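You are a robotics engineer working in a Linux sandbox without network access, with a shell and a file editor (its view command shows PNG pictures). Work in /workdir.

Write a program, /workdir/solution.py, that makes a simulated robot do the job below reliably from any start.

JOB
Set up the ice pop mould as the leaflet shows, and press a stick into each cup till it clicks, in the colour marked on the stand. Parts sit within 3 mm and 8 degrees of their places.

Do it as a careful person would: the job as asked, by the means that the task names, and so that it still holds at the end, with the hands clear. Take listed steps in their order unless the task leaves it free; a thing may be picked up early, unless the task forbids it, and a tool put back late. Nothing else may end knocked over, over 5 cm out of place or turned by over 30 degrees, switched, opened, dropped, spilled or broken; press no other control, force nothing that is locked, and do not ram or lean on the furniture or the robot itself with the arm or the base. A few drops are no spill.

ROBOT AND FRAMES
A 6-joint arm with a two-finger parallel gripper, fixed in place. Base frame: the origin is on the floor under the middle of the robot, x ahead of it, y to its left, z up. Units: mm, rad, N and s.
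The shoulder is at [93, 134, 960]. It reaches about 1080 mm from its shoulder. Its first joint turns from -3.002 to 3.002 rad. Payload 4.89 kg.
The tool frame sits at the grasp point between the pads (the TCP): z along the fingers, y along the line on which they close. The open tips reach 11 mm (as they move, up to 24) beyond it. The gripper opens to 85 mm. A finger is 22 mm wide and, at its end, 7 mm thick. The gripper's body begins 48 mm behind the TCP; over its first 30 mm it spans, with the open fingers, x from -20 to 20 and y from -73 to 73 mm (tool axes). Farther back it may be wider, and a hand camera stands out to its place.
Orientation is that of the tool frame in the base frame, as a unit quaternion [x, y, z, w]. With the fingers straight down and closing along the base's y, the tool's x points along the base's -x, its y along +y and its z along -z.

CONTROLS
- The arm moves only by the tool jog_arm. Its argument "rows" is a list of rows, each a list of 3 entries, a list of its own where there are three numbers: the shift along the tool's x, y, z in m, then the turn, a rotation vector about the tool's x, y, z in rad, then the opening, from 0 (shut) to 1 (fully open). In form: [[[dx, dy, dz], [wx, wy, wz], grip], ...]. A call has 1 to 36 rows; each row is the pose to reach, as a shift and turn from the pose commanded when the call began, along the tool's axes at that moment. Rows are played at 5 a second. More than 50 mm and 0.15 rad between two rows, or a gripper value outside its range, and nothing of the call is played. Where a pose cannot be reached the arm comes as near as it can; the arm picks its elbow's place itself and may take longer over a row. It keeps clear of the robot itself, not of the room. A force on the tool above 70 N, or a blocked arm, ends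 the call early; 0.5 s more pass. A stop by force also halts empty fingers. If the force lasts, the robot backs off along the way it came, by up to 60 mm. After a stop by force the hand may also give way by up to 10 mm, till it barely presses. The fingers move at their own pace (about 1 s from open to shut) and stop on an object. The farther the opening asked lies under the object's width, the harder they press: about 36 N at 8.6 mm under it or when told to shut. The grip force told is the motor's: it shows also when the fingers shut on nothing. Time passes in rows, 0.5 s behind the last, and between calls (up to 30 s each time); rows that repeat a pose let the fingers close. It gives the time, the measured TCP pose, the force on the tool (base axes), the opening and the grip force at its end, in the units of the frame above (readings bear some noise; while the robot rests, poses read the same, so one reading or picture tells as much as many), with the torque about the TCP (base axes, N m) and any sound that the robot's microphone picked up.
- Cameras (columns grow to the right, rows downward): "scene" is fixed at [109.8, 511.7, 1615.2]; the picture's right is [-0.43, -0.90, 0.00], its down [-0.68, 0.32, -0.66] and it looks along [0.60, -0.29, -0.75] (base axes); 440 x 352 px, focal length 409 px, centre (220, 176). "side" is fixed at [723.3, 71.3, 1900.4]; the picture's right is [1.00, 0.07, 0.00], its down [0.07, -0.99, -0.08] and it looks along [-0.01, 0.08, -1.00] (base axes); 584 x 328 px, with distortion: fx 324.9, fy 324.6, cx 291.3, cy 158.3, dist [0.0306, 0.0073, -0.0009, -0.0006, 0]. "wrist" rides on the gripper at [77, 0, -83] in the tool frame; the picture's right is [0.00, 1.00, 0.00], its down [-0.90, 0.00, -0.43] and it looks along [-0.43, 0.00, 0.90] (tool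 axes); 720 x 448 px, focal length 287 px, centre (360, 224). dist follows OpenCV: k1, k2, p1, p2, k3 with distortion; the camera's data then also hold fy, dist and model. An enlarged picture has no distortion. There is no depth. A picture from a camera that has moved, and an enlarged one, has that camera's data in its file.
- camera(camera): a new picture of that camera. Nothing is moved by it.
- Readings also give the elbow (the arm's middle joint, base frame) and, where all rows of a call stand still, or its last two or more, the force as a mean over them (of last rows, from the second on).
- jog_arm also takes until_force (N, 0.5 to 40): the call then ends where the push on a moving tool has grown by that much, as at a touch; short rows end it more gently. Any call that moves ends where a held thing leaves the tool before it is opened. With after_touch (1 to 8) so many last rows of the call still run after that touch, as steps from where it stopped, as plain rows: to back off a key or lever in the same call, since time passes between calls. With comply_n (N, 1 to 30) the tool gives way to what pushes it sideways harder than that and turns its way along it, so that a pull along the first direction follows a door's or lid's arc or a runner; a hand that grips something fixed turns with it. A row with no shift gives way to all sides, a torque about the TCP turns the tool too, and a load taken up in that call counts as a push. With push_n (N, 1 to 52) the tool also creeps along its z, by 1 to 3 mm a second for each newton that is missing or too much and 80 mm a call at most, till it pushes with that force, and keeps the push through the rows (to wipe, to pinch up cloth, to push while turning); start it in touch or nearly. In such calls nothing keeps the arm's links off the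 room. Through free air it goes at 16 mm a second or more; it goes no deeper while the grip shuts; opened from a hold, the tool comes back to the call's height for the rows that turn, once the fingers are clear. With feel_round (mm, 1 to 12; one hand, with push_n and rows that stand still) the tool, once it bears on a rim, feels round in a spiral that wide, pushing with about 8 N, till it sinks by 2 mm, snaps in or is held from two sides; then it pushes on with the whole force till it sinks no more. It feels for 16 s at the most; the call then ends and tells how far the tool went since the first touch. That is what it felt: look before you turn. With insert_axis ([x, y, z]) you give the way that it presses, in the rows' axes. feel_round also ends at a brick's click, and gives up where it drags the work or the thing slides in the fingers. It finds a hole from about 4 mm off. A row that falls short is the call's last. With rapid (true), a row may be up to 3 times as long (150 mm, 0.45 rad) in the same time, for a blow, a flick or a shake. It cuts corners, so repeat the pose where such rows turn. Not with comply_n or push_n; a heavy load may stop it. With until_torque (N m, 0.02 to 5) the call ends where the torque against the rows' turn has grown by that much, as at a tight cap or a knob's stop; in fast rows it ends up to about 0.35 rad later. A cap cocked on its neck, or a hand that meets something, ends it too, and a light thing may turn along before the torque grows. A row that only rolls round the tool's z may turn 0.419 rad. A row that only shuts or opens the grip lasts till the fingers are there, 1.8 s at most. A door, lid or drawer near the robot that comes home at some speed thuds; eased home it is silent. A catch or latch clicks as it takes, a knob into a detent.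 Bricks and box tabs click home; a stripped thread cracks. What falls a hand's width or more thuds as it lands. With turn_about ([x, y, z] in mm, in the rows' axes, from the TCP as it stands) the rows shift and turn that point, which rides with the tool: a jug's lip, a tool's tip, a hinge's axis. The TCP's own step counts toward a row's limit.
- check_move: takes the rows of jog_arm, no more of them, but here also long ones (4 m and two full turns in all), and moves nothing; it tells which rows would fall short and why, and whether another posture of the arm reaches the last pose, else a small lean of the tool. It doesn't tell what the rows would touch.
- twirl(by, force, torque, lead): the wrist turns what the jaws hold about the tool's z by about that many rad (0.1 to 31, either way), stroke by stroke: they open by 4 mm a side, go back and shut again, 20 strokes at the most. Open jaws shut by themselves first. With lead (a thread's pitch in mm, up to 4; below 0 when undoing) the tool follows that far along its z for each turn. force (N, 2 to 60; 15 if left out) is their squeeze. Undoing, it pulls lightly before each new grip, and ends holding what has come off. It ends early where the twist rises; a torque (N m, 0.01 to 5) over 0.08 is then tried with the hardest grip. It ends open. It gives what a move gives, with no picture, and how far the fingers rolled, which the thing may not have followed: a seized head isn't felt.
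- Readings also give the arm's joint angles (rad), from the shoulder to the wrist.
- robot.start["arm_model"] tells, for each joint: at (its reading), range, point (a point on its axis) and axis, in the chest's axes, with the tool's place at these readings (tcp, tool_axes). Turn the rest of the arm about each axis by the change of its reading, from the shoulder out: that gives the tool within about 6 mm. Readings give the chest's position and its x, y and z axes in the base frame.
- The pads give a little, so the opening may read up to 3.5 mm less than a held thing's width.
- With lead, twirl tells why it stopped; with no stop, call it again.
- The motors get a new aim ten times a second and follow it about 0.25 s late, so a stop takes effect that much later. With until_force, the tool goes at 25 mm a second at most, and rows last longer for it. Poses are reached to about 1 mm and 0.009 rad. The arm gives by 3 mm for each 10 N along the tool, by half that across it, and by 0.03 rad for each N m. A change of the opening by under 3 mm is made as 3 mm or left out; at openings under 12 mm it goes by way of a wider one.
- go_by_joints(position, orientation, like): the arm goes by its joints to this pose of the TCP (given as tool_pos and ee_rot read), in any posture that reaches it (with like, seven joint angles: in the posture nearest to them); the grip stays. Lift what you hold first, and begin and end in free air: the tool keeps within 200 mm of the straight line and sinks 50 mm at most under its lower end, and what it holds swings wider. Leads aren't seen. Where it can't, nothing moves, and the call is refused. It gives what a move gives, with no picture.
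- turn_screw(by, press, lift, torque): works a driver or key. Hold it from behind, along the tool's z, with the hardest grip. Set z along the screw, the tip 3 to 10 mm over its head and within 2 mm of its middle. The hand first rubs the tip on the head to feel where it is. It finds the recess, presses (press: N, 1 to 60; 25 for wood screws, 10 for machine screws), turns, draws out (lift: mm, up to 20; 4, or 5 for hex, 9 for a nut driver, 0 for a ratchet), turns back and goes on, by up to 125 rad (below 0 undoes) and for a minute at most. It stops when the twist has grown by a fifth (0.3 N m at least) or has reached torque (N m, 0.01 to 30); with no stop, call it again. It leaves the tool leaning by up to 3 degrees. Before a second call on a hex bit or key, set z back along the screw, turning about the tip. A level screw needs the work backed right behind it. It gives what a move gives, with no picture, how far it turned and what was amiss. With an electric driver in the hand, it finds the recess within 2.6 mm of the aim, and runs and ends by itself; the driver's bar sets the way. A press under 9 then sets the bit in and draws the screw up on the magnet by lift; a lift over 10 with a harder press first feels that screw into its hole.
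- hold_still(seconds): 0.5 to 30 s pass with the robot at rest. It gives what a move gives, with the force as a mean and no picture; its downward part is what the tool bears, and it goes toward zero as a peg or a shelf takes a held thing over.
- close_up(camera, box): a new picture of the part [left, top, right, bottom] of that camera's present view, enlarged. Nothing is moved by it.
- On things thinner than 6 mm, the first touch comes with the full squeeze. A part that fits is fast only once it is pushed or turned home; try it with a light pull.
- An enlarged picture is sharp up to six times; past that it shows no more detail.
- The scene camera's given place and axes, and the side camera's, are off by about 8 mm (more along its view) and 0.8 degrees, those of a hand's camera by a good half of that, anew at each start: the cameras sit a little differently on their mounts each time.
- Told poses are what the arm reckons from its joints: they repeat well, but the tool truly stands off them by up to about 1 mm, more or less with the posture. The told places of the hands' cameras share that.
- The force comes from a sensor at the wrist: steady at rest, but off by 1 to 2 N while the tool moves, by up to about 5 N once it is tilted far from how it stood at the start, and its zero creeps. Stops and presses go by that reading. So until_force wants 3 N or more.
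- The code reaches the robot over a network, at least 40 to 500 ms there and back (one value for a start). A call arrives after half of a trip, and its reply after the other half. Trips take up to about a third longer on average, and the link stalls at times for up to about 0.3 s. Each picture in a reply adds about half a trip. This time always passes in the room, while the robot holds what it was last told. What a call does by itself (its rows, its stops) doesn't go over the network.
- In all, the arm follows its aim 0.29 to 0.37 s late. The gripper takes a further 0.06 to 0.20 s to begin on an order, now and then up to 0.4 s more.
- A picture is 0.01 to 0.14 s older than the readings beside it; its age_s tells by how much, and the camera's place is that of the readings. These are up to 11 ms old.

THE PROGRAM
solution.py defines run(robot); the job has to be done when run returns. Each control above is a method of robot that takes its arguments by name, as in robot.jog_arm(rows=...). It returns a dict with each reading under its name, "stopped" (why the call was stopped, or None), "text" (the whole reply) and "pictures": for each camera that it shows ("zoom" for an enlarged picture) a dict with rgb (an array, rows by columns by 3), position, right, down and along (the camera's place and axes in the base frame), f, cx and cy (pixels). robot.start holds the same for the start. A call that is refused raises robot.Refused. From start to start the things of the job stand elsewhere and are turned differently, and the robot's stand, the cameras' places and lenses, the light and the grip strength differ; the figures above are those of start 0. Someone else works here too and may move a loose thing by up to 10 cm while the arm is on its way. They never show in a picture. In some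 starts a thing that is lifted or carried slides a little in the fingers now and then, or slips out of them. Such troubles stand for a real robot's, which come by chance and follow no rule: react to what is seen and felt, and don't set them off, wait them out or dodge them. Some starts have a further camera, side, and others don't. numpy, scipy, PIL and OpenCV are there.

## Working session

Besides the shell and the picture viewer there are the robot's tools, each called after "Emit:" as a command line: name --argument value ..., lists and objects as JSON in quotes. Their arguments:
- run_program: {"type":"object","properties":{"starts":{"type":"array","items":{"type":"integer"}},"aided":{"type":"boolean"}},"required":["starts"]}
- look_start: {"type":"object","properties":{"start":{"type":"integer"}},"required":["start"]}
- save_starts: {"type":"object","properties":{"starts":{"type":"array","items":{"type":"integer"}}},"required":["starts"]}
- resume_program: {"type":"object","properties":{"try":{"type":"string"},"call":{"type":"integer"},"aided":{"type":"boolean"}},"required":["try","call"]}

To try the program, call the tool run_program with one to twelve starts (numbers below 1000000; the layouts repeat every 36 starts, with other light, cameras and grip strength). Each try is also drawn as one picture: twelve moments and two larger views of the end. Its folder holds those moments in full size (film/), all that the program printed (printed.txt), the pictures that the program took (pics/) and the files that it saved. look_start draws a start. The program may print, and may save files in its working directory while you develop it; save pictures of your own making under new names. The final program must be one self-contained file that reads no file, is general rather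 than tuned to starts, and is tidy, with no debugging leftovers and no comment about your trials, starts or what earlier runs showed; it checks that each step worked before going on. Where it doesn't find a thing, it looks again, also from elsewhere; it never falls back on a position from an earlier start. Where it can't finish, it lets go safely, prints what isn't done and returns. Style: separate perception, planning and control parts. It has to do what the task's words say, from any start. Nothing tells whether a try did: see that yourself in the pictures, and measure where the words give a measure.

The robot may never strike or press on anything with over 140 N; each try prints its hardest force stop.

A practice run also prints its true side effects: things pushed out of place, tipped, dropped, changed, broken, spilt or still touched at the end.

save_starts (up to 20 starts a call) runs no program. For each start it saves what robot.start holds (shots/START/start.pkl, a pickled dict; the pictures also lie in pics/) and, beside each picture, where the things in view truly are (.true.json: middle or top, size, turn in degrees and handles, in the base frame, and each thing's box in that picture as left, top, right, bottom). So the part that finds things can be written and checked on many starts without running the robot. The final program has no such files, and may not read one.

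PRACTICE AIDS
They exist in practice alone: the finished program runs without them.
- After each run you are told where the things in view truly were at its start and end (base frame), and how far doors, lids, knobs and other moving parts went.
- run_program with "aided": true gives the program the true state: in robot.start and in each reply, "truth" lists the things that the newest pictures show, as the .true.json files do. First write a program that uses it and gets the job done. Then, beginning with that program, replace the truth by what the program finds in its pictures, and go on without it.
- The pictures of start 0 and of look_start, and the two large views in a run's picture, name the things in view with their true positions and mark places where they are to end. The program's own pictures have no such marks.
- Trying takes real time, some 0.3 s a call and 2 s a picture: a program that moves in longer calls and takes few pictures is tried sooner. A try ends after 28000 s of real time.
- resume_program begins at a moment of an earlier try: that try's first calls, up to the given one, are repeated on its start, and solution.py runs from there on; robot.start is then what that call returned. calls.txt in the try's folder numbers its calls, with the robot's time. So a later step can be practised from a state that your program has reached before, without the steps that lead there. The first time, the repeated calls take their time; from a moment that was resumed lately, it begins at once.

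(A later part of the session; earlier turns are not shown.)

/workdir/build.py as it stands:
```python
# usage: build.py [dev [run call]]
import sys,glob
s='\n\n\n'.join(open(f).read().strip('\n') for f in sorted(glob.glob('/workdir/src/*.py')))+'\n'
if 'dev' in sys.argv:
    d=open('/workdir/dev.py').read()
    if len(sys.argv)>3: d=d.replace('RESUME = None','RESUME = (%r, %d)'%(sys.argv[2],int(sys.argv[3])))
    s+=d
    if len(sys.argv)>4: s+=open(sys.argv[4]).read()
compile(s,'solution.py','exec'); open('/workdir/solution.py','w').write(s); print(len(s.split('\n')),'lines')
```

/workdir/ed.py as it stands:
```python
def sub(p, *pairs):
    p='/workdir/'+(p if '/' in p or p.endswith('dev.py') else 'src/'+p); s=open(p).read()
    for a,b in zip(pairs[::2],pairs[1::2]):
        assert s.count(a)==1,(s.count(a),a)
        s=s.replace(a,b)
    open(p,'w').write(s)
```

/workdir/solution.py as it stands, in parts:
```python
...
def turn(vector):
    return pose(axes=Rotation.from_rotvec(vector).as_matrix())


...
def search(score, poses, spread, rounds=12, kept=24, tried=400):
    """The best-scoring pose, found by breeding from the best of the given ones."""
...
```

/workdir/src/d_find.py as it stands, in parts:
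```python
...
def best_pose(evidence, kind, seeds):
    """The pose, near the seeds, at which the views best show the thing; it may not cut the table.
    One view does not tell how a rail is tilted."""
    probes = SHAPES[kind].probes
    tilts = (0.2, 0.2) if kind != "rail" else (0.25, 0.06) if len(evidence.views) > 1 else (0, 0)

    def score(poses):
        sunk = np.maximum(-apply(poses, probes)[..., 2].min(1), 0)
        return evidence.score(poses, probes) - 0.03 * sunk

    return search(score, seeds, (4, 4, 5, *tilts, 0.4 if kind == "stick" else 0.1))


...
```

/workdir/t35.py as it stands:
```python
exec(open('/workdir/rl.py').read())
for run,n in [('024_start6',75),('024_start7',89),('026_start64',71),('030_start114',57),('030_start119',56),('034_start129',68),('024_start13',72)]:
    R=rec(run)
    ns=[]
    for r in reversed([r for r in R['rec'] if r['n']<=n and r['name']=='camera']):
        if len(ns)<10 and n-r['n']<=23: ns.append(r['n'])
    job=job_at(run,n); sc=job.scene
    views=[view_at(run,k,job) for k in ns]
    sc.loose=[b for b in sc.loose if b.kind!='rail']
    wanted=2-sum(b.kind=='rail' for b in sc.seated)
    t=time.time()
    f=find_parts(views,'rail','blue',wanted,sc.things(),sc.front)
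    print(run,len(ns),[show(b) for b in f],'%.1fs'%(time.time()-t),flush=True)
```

```bash
cd /workdir; cat src/g_plan.py
```

```text
# ======================================================================================
# Planning: how to take a part
# ======================================================================================

BACK_OFF = 50.0         # the hand comes in, and leaves, along its own axis over this length
PAD_HALF = 11.0
RELEASE_PLAY = 9.0      # the fingers open by this much to let go
BROAD_GRIP = 14.0       # below this opening, a stick's handle is held by its broad faces
STEEP = rad(35)         # up to this slant, a grip counts as one from above

# For each place of holding, the directions that may come to lie along the closing line, and the widths there.
HANDLE_FLATS = ((Y, 2 * HANDLE_HALF[1]), (X, 2 * HANDLE_HALF[0]))
STEM_FLATS = ((Y, 2 * STEM_HALF[1]), (X, 2 * STEM_HALF[0]))
RAIL_FLATS, FACE_FLATS = ((Y, 2 * RAIL_HALF[1]),), ((Z, 2 * RAIL_HALF[2]),)


@dataclasses.dataclass
class Hold:
    """A way to hold a part, in the part's frame."""
    point: tuple
    axes: np.ndarray
    width: float            # of the part between the pads
    depth: float            # how far the finger tips may go beyond the point
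    cost: float
    flats: tuple = ()

    @property
    def widest(self):
        """The width between the pads if the part is rolled the worst way."""
        return max(self.width, np.linalg.norm([width for _, width in self.flats]))

    @property
    def narrowest(self):
        return min([self.width] + [width for _, width in self.flats])

    @property
    def shut_width(self):
        """The width at which the fingers come to rest, having turned the part onto its nearest flat."""
        return min(self.flats, key=lambda flat: flat[1] / ((flat[0] @ self.axes[:, 1]) ** 2 + 1e-9),
                   default=(Y, self.width))[1]

    def settled(self, grip, opening):
        """A part's pose in the tool once the pads have turned it flat between them, and the doubt that is left."""
        flat, width = min(self.flats, key=lambda flat: abs(flat[1] - 1 - opening), default=(Y, np.inf))
        if not -3.5 < opening - width < 1.5:
            return grip, NEAR
        direction, point = grip[:3, :3] @ flat, apply(grip, self.point)
        axis = np.cross(direction, np.copysign(1, direction[1]) * Y)
        swing = turn(unit(axis) * np.arccos(min(abs(direction[1]), 1)))
        return pose(point * (1, 0, 1)) @ swing @ pose(-point) @ grip, np.r_[2.5 - flat, 0.02 + 0.03 * flat]


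@dataclasses.dataclass
class Grasp:
    hold: Hold
    tool: np.ndarray
    opening: float          # of the fingers on the way in
    cost: float


def slant_of(grip):
    """The angle between the fingers and a held part's downward axis; grip is its pose in the tool."""
    return np.arccos(np.clip(-grip[2, 2], -1, 1))


def jaw_axes(roll, slant, bank=0.0):
    """Tool axes in a part's frame: closing along heading(roll), and slanted off straight down."""
    approach = np.sin(slant) * np.cross(Z, heading(roll)) - np.cos(slant) * Z
    return np.column_stack([np.cross(heading(roll), approach), heading(roll), approach]) @ turn(bank * X)[:3, :3]


def rolls_of(part, step):
    """Turns about a part's axis; on a lying part, the first of them is level."""
    level = np.arctan2(part.pose[2, 0], -part.pose[2, 1]) if is_lying(part) else 0.0
    return level + rad(np.arange(0, 360, step))


def rail_holds(part, places=(0, 25, 55, 80), slant_step=10, most_bank=8):
    for x, slant, bank, depth in itertools.product(np.union1d(places, np.negative(places)), range(-50, 51, slant_step),
                                                   range(-most_bank, most_bank + 1, 4), (8.0, 3.5)):
        yield Hold((x, 0, 0), jaw_axes(np.pi / 2, rad(slant), rad(bank)), 2 * RAIL_HALF[1], depth,
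                   (x / 45) ** 2 + (bank / 6) ** 2, RAIL_FLATS)


def last_rail_holds(part):
    """Closely spaced holds for a rail that is hard to get at, and holds by the faces for one that is on edge."""
    yield from rail_holds(part, (12, 40, 55, 68, 80, 92), 5, 16)
    for x, side, slant, bank, depth in itertools.product((-100, -84, -56, -28, 28, 56, 84, 100), (1, -1),
                                                         range(-45, 46, 15), range(-24, 25, 8), (14.0, 9.0)):
        axes = turn(side * np.pi / 2 * X)[:3, :3] @ turn(rad(slant) * Y)[:3, :3] @ turn(rad(bank) * X)[:3, :3]
        yield Hold((x, side * RAIL_HALF[1], 0), axes, 2 * RAIL_HALF[2], depth,
                   (x / 60) ** 2 + (slant / 40) ** 2 + (bank / 12) ** 2, FACE_FLATS)


def collar_hold(roll, slant):
    return Hold((0, 0, 77), jaw_axes(roll, slant), 2 * COLLAR_RADIUS, 5.0, 0.0)


def cup_holds(part):
    for roll, slant in itertools.product(rolls_of(part, 15), rad(np.arange(0, 150, 10))):
        if slant < rad(75):
            yield collar_hold(roll, slant)
        if slant > rad(45):
            yield Hold((0, 0, 45), jaw_axes(roll, slant), 29.0, 9.0, 0.5)


def handle_hold(roll, slant, z):
    across = np.abs(heading(roll)[:2])
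    twist = np.arctan2(*across)
    depth = (z - DISC_TOP - 1.5 - PAD_HALF * np.sin(slant)) / max(np.cos(slant), 0.01)
    return Hold((0, 0, z), jaw_axes(roll, slant), 2 * (HANDLE_HALF - 1) @ across + 2, min(depth, 14),
                0.8 * np.sin(2 * twist) ** 2 + 1.2 * np.sin(twist) ** 2 + 0.03 * (z - 20), HANDLE_FLATS)


def end_hold(roll, slant, aside):
    """By the handle's very end, with only one edge of the pads on it."""
    hold = handle_hold(roll, slant, 31)
    outward = hold.axes[:, 0] * np.sign(hold.axes[2, 0])
    return dataclasses.replace(hold, point=hold.point + aside * outward, cost=hold.cost + aside / 4)


def stem_hold(roll, slant, z, depth=7.0):
    across = np.abs(heading(roll)[:2])
    return Hold((0, 0, z), jaw_axes(roll, slant), 2 * STEM_HALF @ across, depth, 2 - z / 50 - across[0] / 2, STEM_FLATS)


def rim_hold(roll, bank=0.0):
    axes = np.column_stack([np.cross(Z, -heading(roll)), Z, -heading(roll)]) @ turn(bank * X)[:3, :3]
    return Hold(DISC_RADIUS * heading(roll) + DISC_TOP / 2 * Z, axes, DISC_TOP, 5.0, 3.5 + 8 * abs(bank))


def stick_holds(part):
    """By the handle; and, only to move a stick that lies badly, by the stem or by the disc's rim."""
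    for roll, slant in itertools.product(rolls_of(part, 15), rad(np.arange(0, 160, 7.5))):
        yield from (handle_hold(roll, slant, z) for z in ((20, 28) if slant < rad(100) else (27,)))
        yield from (stem_hold(roll, slant, z) for z in (-25, -42) if slant > rad(75))
    yield from map(rim_hold, rolls_of(part, 7.5))


def last_stick_holds(part):
    """Closely spaced holds at the outermost places of a stick that is hard to get at."""
    for roll in rolls_of(part, 4):
        yield from (rim_hold(roll, bank) for bank in rad([-16, -12, -8, -4, 4, 8, 12, 16]))
        yield from (stem_hold(roll, slant, z, 5.0) for slant in rad(np.arange(30, 166, 3)) for z in (-47, -55))
        yield from (end_hold(roll, slant, aside) for slant in rad(np.arange(60, 166, 3)) for aside in (0, 4, 8))


def rack_holds(board):
    """On the block of the rack that lies near the board's middle line."""
    for x, slant in itertools.product((190, 215, 240, 265), rad(np.arange(-50, 51, 10))):
        yield Hold((x, RACK_ROWS[1], RACK_TOP), jaw_axes(np.pi / 2, slant), 2 * RACK_HALF_WIDTH, 14.0, abs(slant))


HOLDS = dict(rail=rail_holds, cup=cup_holds, stick=stick_holds)
LAST_HOLDS = dict(rail=last_rail_holds, stick=last_stick_holds)


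def grasps_on(part, holds):
    """Grasps from above, each as deep as the surface under the part allows. It is hard to see
    how a lying part is rolled, so the fingers had better open for the worst case."""
    grasps = []
    for hold in holds(part):
        point, axes = apply(part.pose, hold.point), part.pose[:3, :3] @ hold.axes
        if axes[2, 2] > -0.4 or abs(axes[2, 1]) > 0.8:
            continue
        roomy = hold.widest if is_lying(part) else hold.width
        for opening, extra in {hold.width + 7: 2.5, roomy + 7: 0.8, roomy + 14: 0.0}.items():
            corner = PAD_HALF * abs(axes[2, 0]) + (opening / 2 + 7.5) * abs(axes[2, 1])
            depths = {min(hold.depth, (point[2] - floor - 1.8 - corner) / -axes[2, 2]) for floor in (0, BOARD_TOP)}
            for depth in (depth for depth in depths if depth >= 1):
                tool = pose(point + (depth - finger_tip(hold.width)) * axes[:, 2], axes)
                cost = hold.cost + extra + 2 * np.exp(-depth / 3)
                grasps += [Grasp(hold, side, 2 * round(opening / 2), cost) for side in (tool, tool * (-1, -1, 1, 1))]
    return grasps


def followed(grasp, part, before):
    """The tool pose of a grasp that was planned when the part was thought to be at another pose."""
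    anchor = np.multiply(grasp.hold.point, (part.kind == "rail", 0, 1))
    old, new = apply(before, anchor), apply(part.pose, anchor)
    if is_lying(part) or part.kind != "stick":
        new[2] = old[2]
    a, b = (T[:2, 2 if is_lying(part) else 0] for T in (before, part.pose))
    swing = wrap(np.arctan2(b[1], b[0]) - np.arctan2(a[1], a[0]), np.pi)
    return pose(new) @ turn(swing * Z) @ pose(-old) @ grasp.tool


def with_ways_out(tools, lift):
    """For each tool pose: itself, backed off along its axis, and lifted straight up."""
    return np.stack([tools, tools @ shift(z=-BACK_OFF), shift(z=lift) @ tools], axis=1)


@dataclasses.dataclass
class Margins:
    """How near to its limits the arm may go. A plan leaves room for what turns out otherwise."""
    share: float            # of the margins at the joints
    lean: float             # of the fingers, from straight down
    gap: float              # to other things


PLANNED, NEEDED = Margins(1.0, rad(80), 0.8), Margins(0.6, rad(88), -1.2)


def posture_costs(space, stages, margins=PLANNED):
    """The joint angles for sets of tool poses, and what each set costs; inf where out of reach."""
    joints = space.joints(stages.reshape(-1, 4, 4)).reshape(stages.shape[:2] + (6,))
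    lean = np.arccos(np.clip(-stages[:, 0, 2, 2], -1, 1))
    costs = (lean / rad(50)) ** 2 + 4 * np.exp(-joints[..., 2].min(1) / 0.25)
    usable = space.allowed(joints, margins.share).all(1) & (np.ptp(joints[..., 5], axis=1) < 1) & (lean < margins.lean)
    return joints, np.where(usable, costs, np.inf)


def clearance_costs(space, joints, opening, width, bodies, margins=PLANNED):
    """What it costs to pass this near to other things, open on the way in and shut on the way up."""
    there, backed, lifted = np.moveaxis(joints, 1, 0)
    least = np.full(len(joints), FAR)
    for postures, openings in ((there, opening), (there, width), ((2 * there + backed) / 3, opening),
                               (backed, opening), ((there + lifted) / 2, width)):
        left = np.flatnonzero(least > margins.gap)
        gaps = space.gaps(postures[left], np.broadcast_to(openings, len(joints))[left], bodies)
        gaps[:, 0] = np.where(gaps[:, 0] > margins.gap, FAR, -FAR)
        least[left] = np.minimum(least[left], gaps.min(1))
    return np.where(least > margins.gap, 2.5 * np.exp(-(least - 1) / 3.5), np.inf)


def lift_for(part):
    """How far a part has to go straight up to come free."""
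    return 70.0 if part.kind == "stick" and not is_lying(part) else 40.0


def usable_grasps(space, part, others, holds, extra_cost=lambda grasp: 0.0):
    """The grasps that the arm can make, the best first."""
    grasps = grasps_on(part, holds)
    for grasp in grasps:
        grasp.cost += extra_cost(grasp)
    grasps = [grasp for grasp in grasps if np.isfinite(grasp.cost)]
    if not grasps:
        return []
    joints, costs = posture_costs(space, with_ways_out(np.array([grasp.tool for grasp in grasps]), lift_for(part)))
    left = np.flatnonzero(np.isfinite(costs))
    openings, widths = np.array([(grasp.opening, 2 * round(grasp.hold.width / 2)) for grasp in grasps])[left].T
    costs[left] += clearance_costs(space, joints[left], openings, widths, others)
    costs[left] += np.where(space.gaps(joints[left, 0], widths + 4, [part])[:, 2] > 0.3, 0, np.inf)
    for grasp, cost in zip(grasps, costs):
        grasp.cost += cost
    return sorted((grasp for grasp in grasps if np.isfinite(grasp.cost)), key=lambda grasp: grasp.cost)


# ======================================================================================
# Planning: where to put a part
# ======================================================================================

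MOST_ATTEMPTS = 10      # moves for one seat


@dataclasses.dataclass(eq=False)
class Seat:
    """A part's place in the mould, and the seats that have to be filled before it."""
    name: str
    kind: str
    place: np.ndarray       # in the stand's frame
    column: int = None
    supports: tuple = ()
    part: Body = None
    clicked: bool = False
    squared: bool = False   # whether the pads held the stick's handle by its broad faces as it went in
    attempts: int = 0
    setbacks: int = 0

    def hear(self, sound):
        """Notes a push fit going home, or coming out."""
        self.clicked = "click" in sound or "snap" in sound or (self.clicked and "pop" not in sound)

    def _offset(self, part, stand):
        return invert(stand.pose @ self.place) @ part.pose

    def fits(self, part, stand):
        """Whether a part is seen in this place. Pegs, holes and plugs centre it better than it can be
        seen; but a stick turns freely, unless the pads have squared it."""
        off = self._offset(part, stand)
        turned = 0.0 if self.kind == "cup" else abs(wrap(yaw_of(off), np.pi))
        return np.linalg.norm(off[:3, 3]) < 6 and tilt_of(off) < rad(7) and turned < rad(10 if self.squared else 4)

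    def harbours(self, part, stand):
        """Whether a stick stands with its stem in this seat's cup."""
        off = self._offset(part, stand)
        return (self.kind == part.kind == "stick" and tilt_of(off) < rad(30) and off[2, 3] < -STICK_TIP - 10
                and np.linalg.norm(apply(off, -off[2, 3] * Z)[:2]) < CUP_BORE)


def leaflet_steps():
    """The seats of the mould, step by step as the leaflet lists them."""
    rows, columns = (("back", ROW_Y), ("front", -ROW_Y)), list(enumerate(zip(("left", "middle", "right"), CUP_XS)))
    rail_top = WALL_TOP + 2 * RAIL_HALF[2]
    rails = [Seat(f"{row} rail", "rail", shift(0, y, rail_top - RAIL_HALF[2])) for row, y in rows]
    cups = [[Seat(f"{row} {side} cup", "cup", shift(x, y, rail_top - COLLAR_FOOT), column, (rail,))
             for column, (side, x) in columns] for (row, y), rail in zip(rows, rails)]
    sticks = [[Seat(cup.name.replace("cup", "stick"), "stick", cup.place @ shift(z=CUP_HEIGHT), cup.column, (cup,))
               for cup in row] for row in cups]
    return [rails] + cups + sticks


def turned_about(places, count):
    turns = [turn(yaw * Z) for yaw in np.arange(count) * 2 * np.pi / count]
    return np.reshape([place @ each for place in places for each in turns], (-1, 4, 4))


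class ToSeat:
    """The goal of putting a part in its place. Loosely, a stick is only stood in its cup, turned
< truncated lines 310-324 >
..._HALF[1] else np.inf
        by_edges = self.seat.kind == "stick" and width > BROAD_GRIP and not self.loosely
        return 2 * (slant / rad(65)) ** 2 if slant < (STEEP if self.in_place or by_edges else rad(77)) else np.inf

    def places(self, grip):
        """Poses at which to let go of the part, and their costs."""
        if self.seat.kind != "cup" and not self.loosely:
            return turned_about([self.place], 2), np.zeros(2)
        drops, costs = ((5, 9, 18, 28), (0, 0.6, 1.0, 1.4)) if self.loosely else ((0, 3, 6, 9), (0, 0.75, 1.5, 2.25))
        return turned_about([self.place @ shift(z=drop) for drop in drops], 24), np.repeat(costs, 24)


RESTING_TILT = dict(cup=rad(85), stick=rad(107))
FOOTPRINT = dict(cup=60.0, stick=45.0)      # the ground has to be level this far round a part
# A rail that is held by its faces is stood on its lower edge, leaning so far that it falls flat.
LEANINGS = [shift(0, -15, -RAIL_HALF[2]) @ turn(rad(angle) * X) @ shift(0, *RAIL_HALF[1:]) for angle in (30, 45, 60)]
RETAKES = dict(cup=[collar_hold(-np.pi / 2, rad(slant)) for slant in (35, 60)],
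               stick=[handle_hold(-np.pi / 2, rad(slant), 20) for slant in (55, 72)])


class ToParking:
    """The goal of putting a part down on free ground, so that it is easy to take again."""
    lift = 40.0
    loosely = in_place = False

    def __init__(self, space, scene, part):
        self.space, self.scene, self.part = space, scene, part
        fixtures = [Body("fixtures", FIXTURES, scene.board.pose)] * (part.kind != "rail")
        self.raised = scene.obstacles(part, scene.board) + fixtures

    def suits(self, slant, width):
        return 0.0

    def _grounds(self):
        """The best level spots, each with several headings, and their costs. A good spot is near the
        part, well within reach, and far from other things and from the table's edge."""
        spots = grid((-440, 441), (-135, 226), (0, 1), step=40.0).reshape(-1, 3)
        outside = np.max(np.abs(spots[:, :2] - (0, np.mean(BOARD_Y))) - (BOARD_X[1], np.ptp(BOARD_Y) / 2), axis=1)
        spots[outside < 0, 2] = BOARD_TOP
        spots = apply(self.scene.board.pose, spots[np.abs(outside) > FOOTPRINT[self.part.kind]])
        reach = np.linalg.norm((spots - self.space.shoulder)[:, :2], axis=1)
        room = np.min([body.gap(spots + 20 * Z) for body in self.raised], axis=0)
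        costs = ((90 - room.clip(max=90)) / 25 + (np.maximum(np.abs(reach - 690) - 100, 0) / 50) ** 2
                 + 8 * np.exp(-edge_distance(spots, self.scene.front) / 40)
                 + np.linalg.norm(spots - self.part.middle, axis=1) / 400)
        best = np.argsort(costs)[:12]
        return turned_about([pose(spot) for spot in spots[best]], 12), np.repeat(costs[best], 12)

    def _retaking_costs(self):
        """For each of the grounds, what it costs to take the part that lies there in a way that suits its seat."""
        poses, holds = self._grounds[0] @ self._resting(turn(RESTING_TILT[self.part.kind] * Y)), RETAKES[self.part.kind]
        obstacles, least = self.scene.as_built(self.part), np.full(len(poses), 12.0)
        for hold, side in itertools.product(holds, (1, (-1, -1, 1, 1))):
            tools = poses @ pose(hold.point, hold.axes) @ shift(z=3 - finger_tip(hold.width)) * side
            joints, costs = posture_costs(self.space, with_ways_out(tools, self.lift))
            left = np.flatnonzero(costs < least)
            costs[left] += clearance_costs(self.space, joints[left], hold.widest + 14, hold.width, obstacles)
            least = np.minimum(least, costs)
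        return least

    def _resting(self, turned):
        return shift(z=-apply(turned, self.part.shape.corners)[:, 2].min()) @ turned

    def places(self, grip):
        """Poses at which to let go of the part, and their costs. A rail goes onto a pair of rests."""
        kind = self.part.kind
        if kind == "rail":
            poses = turned_about([self.scene.board.pose @ start for start in RAIL_STARTS], 2)
            if abs(grip[1, 2]) > 0.7:
                poses = turned_about([flat @ leaning for flat in poses for leaning in LEANINGS], 2)
            costs = 4 * np.arccos(poses[:, 2, 2].clip(max=1))
        elif kind == "cup" and slant_of(grip) < rad(65):
            poses, costs = self._grounds
        else:
            rolled = turn(RESTING_TILT[kind] * Y) @ turned_about([np.eye(4)], 72)
            poses = self._grounds[0] @ self._resting(rolled[np.argmin((rolled @ invert(grip))[:, 2, 2])])
            costs = self._grounds[1] + self._retaking_costs
        balls = LOAD_BALLS[kind]
        clear = ball_gaps(apply(poses, balls[:, :3]), balls[:, 3], self.raised).min(1) > 8
        return np.concatenate([poses[clear], shift(z=5) @ poses[clear]]), np.r_[costs[clear], costs[clear] + 2]


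@dataclasses.dataclass
class Placing:
    goal: object
    part: np.ndarray        # the part's pose when it is let go
    tool: np.ndarray
    cost: float


def load_of(part, grip):
    """A held part as balls in the tool frame."""
    balls = LOAD_BALLS[part.kind]
    return np.column_stack([apply(grip, balls[:, :3]), balls[:, 3]])


def placings(space, part, grip, width, goal, others, hand, margins=PLANNED):
    """The ways to let go of a held part at its goal, the best first. Short ways from the hand are preferred."""
    poses, costs = goal.places(grip)
    if not len(poses):
        return []
    tools = poses @ invert(grip)
    joints, posture = posture_costs(space, with_ways_out(tools, goal.lift), margins)
    way = np.abs(joints[:, 2] - space.joints(hand)).max(1)
    way_costs = (0.6 if part.kind == "rail" else 0.2) * way + 0.4 * np.minimum(way / 0.15, 1)
    costs = costs + posture + np.nan_to_num(way_costs)
    if goal.in_place:
        costs[way > 2] = np.inf
    left = np.flatnonzero(np.isfinite(costs))
    costs[left] += clearance_costs(space, joints[left], width + RELEASE_PLAY, width, others, margins)
    return [Placing(goal, poses[i], tools[i], costs[i]) for i in np.argsort(costs) if np.isfinite(costs[i])]


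# ======================================================================================
# Planning: the next move
# ======================================================================================

PARKING_COST = dict(rail=3.5, cup=9.0, stick=9.0)
SLIDE_LENGTHS = (48.0, 70.0, 100.0)
BOARD_FRINGE = np.vstack([BOARD.edges[:, 0]] + [line((x, BOARD_Y[0], 5), (x, BOARD_Y[1], 5), 60) for x in BOARD_X])


def hides_stem(grip):
    """Whether a held stick's disc hides its stem from the hand's camera."""
    eye = apply(invert(grip), CAMERA_IN_TOOL[:3, 3])
    return np.linalg.norm(eye[:2]) * STICK_TIP / (STICK_TIP - eye[2]) < DISC_RADIUS + 2


@dataclasses.dataclass
class Move:
    part: Body
    grasp: Grasp
    grip: np.ndarray        # the part's pose in the tool, as expected
    placing: Placing

    @property
    def goal(self):
        return self.placing.goal

    @property
    def cost(self):
        return self.grasp.cost + self.placing.cost


@dataclasses.dataclass
class Slide:
    """A shift of the whole board along the table, by a grip on its rack."""
    grasp: Grasp
    way: np.ndarray


class Planner:
    """Chooses the moves that build the mould, in the leaflet's order."""

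    def __init__(self, space, scene, steps):
        self.space, self.scene, self.steps = space, scene, steps
        self.within_reach = set()       # sticks that can still be taken when the mould is built
        self.failed = []                # tool poses of grasps that led to a setback

    def open_seats(self):
        """The empty seats of the earliest step that is not done."""
        for step in self.steps:
            seats = [seat for seat in step if not seat.part and seat.attempts < MOST_ATTEMPTS
                     and all(support.part for support in seat.supports)]
            if seats:
                return sorted(seats, key=lambda seat: seat.setbacks // 2)
        return []

    def next_move(self, hand):
        """The seat to work for and the move to make, or None."""
        seats = self.open_seats()
        for seat in seats:
            move = self._fetching(hand) if seat is seats[0] else None
            move = move or self._toward(seat, hand)
            if move:
                return seat, move
        return None

    def freeing_slide(self, hand):
        """The shortest slide of the board toward the robot that lets the hand get at a part beside it, or None."""
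        scene = self.scene
        inward = scene.board.pose[:3, 0] * np.sign(apply(invert(scene.board.pose), self.space.shoulder)[0])
        for way in np.outer(SLIDE_LENGTHS, inward):
            slide = self.slide(way, hand)
            if slide:
                scene.shift_board(way)
                helps = any(self._toward(seat, hand) for seat in self.open_seats())
                scene.shift_board(-way)
                if helps:
                    return slide
        return None

    def slide(self, way, hand):
        """How to shift the board by a vector without running it into anything, or None."""
        scene, board = self.scene, self.scene.board
        stages = np.array([pose(place) for place in line(np.zeros(3), way, 21)])
        swept = apply(stages @ board.pose, BOARD_FRINGE)
        for body in scene.on_table() + scene.clutter:
            gaps = body.gap(swept.reshape(-1, 3)).reshape(swept.shape[:2]).min(1)
            if gaps.min() < min(gaps[0] - 1.5, 5):
                return None
        for grasp in usable_grasps(self.space, board, scene.obstacles(board), rack_holds):
            joints, costs = posture_costs(self.space, with_ways_out(stages @ grasp.tool, lift_for(board)))
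            if np.isfinite(costs + clearance_costs(self.space, joints, grasp.opening, grasp.hold.width,
                                                   scene.clutter)).all() and self._approachable(grasp, hand):
                return Slide(grasp, way)
        return None

    def _fetching(self, hand):
        """A move that brings a stick nearer while the growing mould does not yet bar the way to it."""
        scene = self.scene
        for part in scene.loose:
            if part.kind != "stick" or part in self.within_reach or part.parkings > 2 or self._harbour(part):
                continue
            grasps = usable_grasps(self.space, part, scene.as_built(*scene.loose), stick_holds)
            if grasps and grasps[0].cost < 9:
                self.within_reach.add(part)
                continue
            move = self._best_move(part, ToParking(self.space, scene, part), hand)
            if move and not (grasps and grasps[0].cost < move.grasp.cost + 1.5):
                return move
        return None

    def _harbour(self, part):
        return next((seat for seat in self.scene.seats if seat.harbours(part, self.scene.stand)), None)

    def _belongs(self, part, seat):
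        return part.kind == seat.kind and (part.kind != "stick" or part.tint == self.scene.marks[seat.column])

    def _is_stray(self, part):
        """Whether a loose part lies on the mould, other than as a stick in a cup of its colour."""
        seat, (x, y, _) = self._harbour(part), apply(invert(self.scene.stand.pose), part.middle)
        return abs(x) < 110 and abs(y) < 66 and not (seat and self._belongs(part, seat))

    def _toward(self, seat, hand):
        """The move that leaves the least to do for this seat. What lies astray on the mould goes first."""
        loose = sorted(self.scene.loose, key=lambda part: (is_lying(part), np.linalg.norm(part.pose[:2, 3])))
        parts = [part for part in loose if self._belongs(part, seat)]
        move = self._best_of(filter(self._is_stray, loose), seat, hand)
        for part in parts:
            if self._harbour(part) is seat:
                return move or self._best_move(part, ToSeat(seat, self.scene.stand, in_place=True), hand)
        return move or self._best_of((part for part in parts if not self._harbour(part)), seat, hand)

    def _best_of(self, parts, seat, hand):
        """The best move for one of the first few parts that can be moved, counting the moves that are left to do."""
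        stand, best, least = self.scene.stand, None, np.inf
        for number, part in enumerate(parts):
            if best and number >= 2:
                break
            goals = [(ToSeat(seat, stand), 0.0)] + [(ToSeat(seat, stand, loosely=True), 3.0)] * (part.kind == "stick")
            goals *= self._belongs(part, seat)
            goals += [(ToParking(self.space, self.scene, part), PARKING_COST[part.kind] + 5 * part.parkings)]
            for goal, rest in goals:
                move = self._best_move(part, goal, hand) if rest + 1.5 < least else None
                if move and move.cost + rest < least:
                    best, least = move, move.cost + rest
        return best

    def _best_move(self, part, goal, hand):
        """The best way in which a part can be brought to a goal, or None."""
        def extra_cost(grasp):
            failures = sum(alike(grasp.tool, tool, 25, 0.25) for tool in self.failed)
            blind = part.kind == "stick" and not goal.in_place and hides_stem(invert(grasp.tool) @ part.pose)
            return goal.suits(slant_of(grasp.hold.axes), grasp.hold.shut_width) + 2.5 * failures + blind

        others, moves, tried = self.scene.obstacles(part), [], []
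        grasps = usable_grasps(self.space, part, others, HOLDS[part.kind], extra_cost)
        if not grasps and (part.kind == "rail" or part.kind == "stick" and isinstance(goal, ToParking)):
            grasps = usable_grasps(self.space, part, others, LAST_HOLDS[part.kind], extra_cost)
        for grasp in grasps:
            width = grasp.hold.shut_width
            grip, _ = grasp.hold.settled(invert(grasp.tool) @ part.pose, width)
            if any(alike(grip, other, 3, 0.05) for other in tried):
                continue
            tried.append(grip)
            found = placings(self.space, part, grip, width, goal, others, grasp.tool)
            moves += [Move(part, grasp, grip, placing) for placing in found[:1]]
            if len(moves) >= 6 or len(tried) >= 60:
                break
        return next((move for move in sorted(moves, key=lambda move: move.cost) if self._passable(move, hand)), None)

    def _approachable(self, grasp, hand):
        start = grasp.tool @ shift(z=-BACK_OFF)
        return self.space.route(hand, start, grasp.opening, self.scene.obstacles()) is not None

    def _passable(self, move, hand):
        """Whether there are clear ways to the part, and on with it to its goal."""
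        grasp, part = move.grasp, move.part
        return self._approachable(grasp, hand) and (move.goal.in_place or self.space.route(
            shift(z=lift_for(part)) @ grasp.tool, shift(z=move.goal.lift) @ move.placing.tool, grasp.hold.width,
            self.scene.obstacles(part), load_of(part, move.grip)) is not None)
```

```bash
cd /workdir; grep -n -i "rail" src/b_shapes.py; sed -n 1,114p src/a_geometry.py | grep -n -A4 -E "def (tilt_of|is_lying|yaw_of)"; grep -n -A4 "def is_lying" src/*.py; sed -n 305,330p src/g_plan.py
```

```text
93:RAIL_RESTS = [(-225, 101.5), (225, 101.5)]
97:         for x, y in RAIL_RESTS for dx in (-55, 55)]
116:RAIL_HALF = np.array([110.0, 22.0, 5.0])
117:RAIL = Shape(
118:    [box(*np.outer(RAIL_HALF, (-1, 1)))],
119:    [mouth(radius, up * RAIL_HALF[2], (x, 0), up) for up in (1, -1)
181:    rail=np.vstack([beads((-104, y, 0), (104, y, 0), 8.0)[::2] for y in (-16, 0, 16)]),
84:def yaw_of(T):
85-    return np.arctan2(T[1, 0], T[0, 0])
86-
87-
88:def tilt_of(T):
89-    return np.arccos(np.clip(T[2, 2], -1, 1))
90-
91-
92-def wrap(angle, period=2 * np.pi):
src/b_shapes.py:170:def is_lying(body):
src/b_shapes.py-171-    return rad(45) < tilt_of(body.pose) < rad(135)
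src/b_shapes.py-172-
src/b_shapes.py-173-
src/b_shapes.py-174-def beads(a, b, radius):
    return np.reshape([place @ each for place in places for each in turns], (-1, 4, 4))


class ToSeat:
    """The goal of putting a part in its place. Loosely, a stick is only stood in its cup, turned
    any way; in place, it stands there already and is only turned and pressed."""

    def __init__(self, seat, stand, loosely=False, in_place=False):
        self.seat, self.stand, self.loosely, self.in_place = seat, stand, loosely, in_place
        self.lift = dict(rail=26.0, cup=82.0, stick=72.0)[seat.kind]

    @property
    def place(self):
        return self.stand.pose @ self.seat.place

    def suits(self, slant, width):
        """What a grip costs for this goal; inf where it will not do. Held from the side by its
        narrow faces, a stick pivots too easily to be pressed home."""
        if self.seat.kind == "rail":
            return (slant / rad(20)) ** 2 if width > RAIL_HALF[1] else np.inf
        by_edges = self.seat.kind == "stick" and width > BROAD_GRIP and not self.loosely
        return 2 * (slant / rad(65)) ** 2 if slant < (STEEP if self.in_place or by_edges else rad(77)) else np.inf

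    def places(self, grip):
        """Poses at which to let go of the part, and their costs."""
        if self.seat.kind != "cup" and not self.loosely:
```

```bash
cd /workdir; cat > /tmp/e.py <<'EOF'
from ed import sub
sub('src/d_find.py', '''    One view does not tell how a rail is tilted."""''', '''    One view does not tell how a rail is tilted; of its two like faces, the upper one counts as its top."""''')
sub('src/d_find.py', '''    return search(score, seeds, (4, 4, 5, *tilts, 0.4 if kind == "stick" else 0.1))
''', '''    found = search(score, seeds, (4, 4, 5, *tilts, 0.4 if kind == "stick" else 0.1))
    return found @ turn(np.pi * X) if kind == "rail" and found[2, 2] < -0.1 else found
''')
EOF
cat ed.py; PYTHONPATH=/workdir python3 /tmp/e.py; cat tl.py | head -12; python3 build.py; OMP_NUM_THREADS=1 python3 t35.py; OMP_NUM_THREADS=1 python3 t33.py | tail -4;  python3 /tmp/unused.py; awk 'length>120' solution.py
```

```text
def sub(p, *pairs):
    p='/workdir/'+(p if '/' in p or p.endswith('dev.py') else 'src/'+p); s=open(p).read()
    for a,b in zip(pairs[::2],pairs[1::2]):
        assert s.count(a)==1,(s.count(a),a)
        s=s.replace(a,b)
    open(p,'w').write(s)
# offline test helpers
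import pickle,glob,sys,time,os
for _f in sorted(glob.glob('/workdir/src/*.py')): exec(compile(open(_f).read(),_f,'exec'))
np.set_printoptions(precision=2,suppress=True,linewidth=200)
from mont import mont
import lay
DEG=np.array([1,1,1,57.3,57.3,57.3])
def draw(view,bodies,scale=2,crop=None,others=()):
    im=cv2.resize(view.rgb[...,::-1],None,fx=scale,fy=scale,interpolation=cv2.INTER_CUBIC)
    for b in bodies:
        if not len(b.shape.edges) or b.tint is None: continue
        m=match_edges(view,b,view.depths([o for o in list(bodies)+list(others) if o is not b]),1)
2475 lines
024_start6 10 ['rail blue [108.2 151.8  17.1] yaw -61 tilt 7.8 head 174'] 0.9s
024_start7 10 ['rail blue [223.2  99.6  26.3] yaw 176 tilt 0.2 head 107'] 1.2s
026_start64 10 ['rail blue [222.5 100.2  26.1] yaw 179 tilt 0.5 head 83'] 0.9s
030_start114 10 ['rail blue [225.  101.4  26.5] yaw -180 tilt 1.4 head 100', 'rail blue [-183.6  111.4   26.1] yaw 178 tilt 0.1 head 129'] 1.3s
030_start119 10 ['rail blue [-224.5  100.7   25.5] yaw 180 tilt 2.9 head 94', 'rail blue [225.4 101.5  26.2] yaw 0 tilt 0.3 head -91'] 1.7s
034_start129 10 ['rail blue [222.8 100.2  26.5] yaw 1 tilt 0.6 head 82'] 0.9s
024_start13 10 [] 0.6s
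['rail blue [56.1 76.3 37. ] yaw 1 tilt 90.3 head 91']
[55.52 76.76 38.43]
roll/pitch/yaw [-90.31  -3.56   0.83] (0.693150870220948, 1154)
front rail ToParking (84, np.float64(-22.0), 0) 9.0 op 24 cost 2.7613157895618503 5.474697778443535 lean 3.569257888444513 44.99639417828679 [-225.36  104.81   40.1 ] 8.699780941009521
never read: ['_', '__init__']
rail_holds {'part'}
rack_holds {'board'}
places {'grip'}
suits {'width', 'slant'}
undefined: {'setback'}
```

```bash
cd /workdir; python3 build.py; cp solution.py clean_v2.py; rm -rf src_bak6; cp -r src src_bak6; grep -n -E "open\(|pickle|truth|LOG" solution.py
```

```text
2475 lines
```

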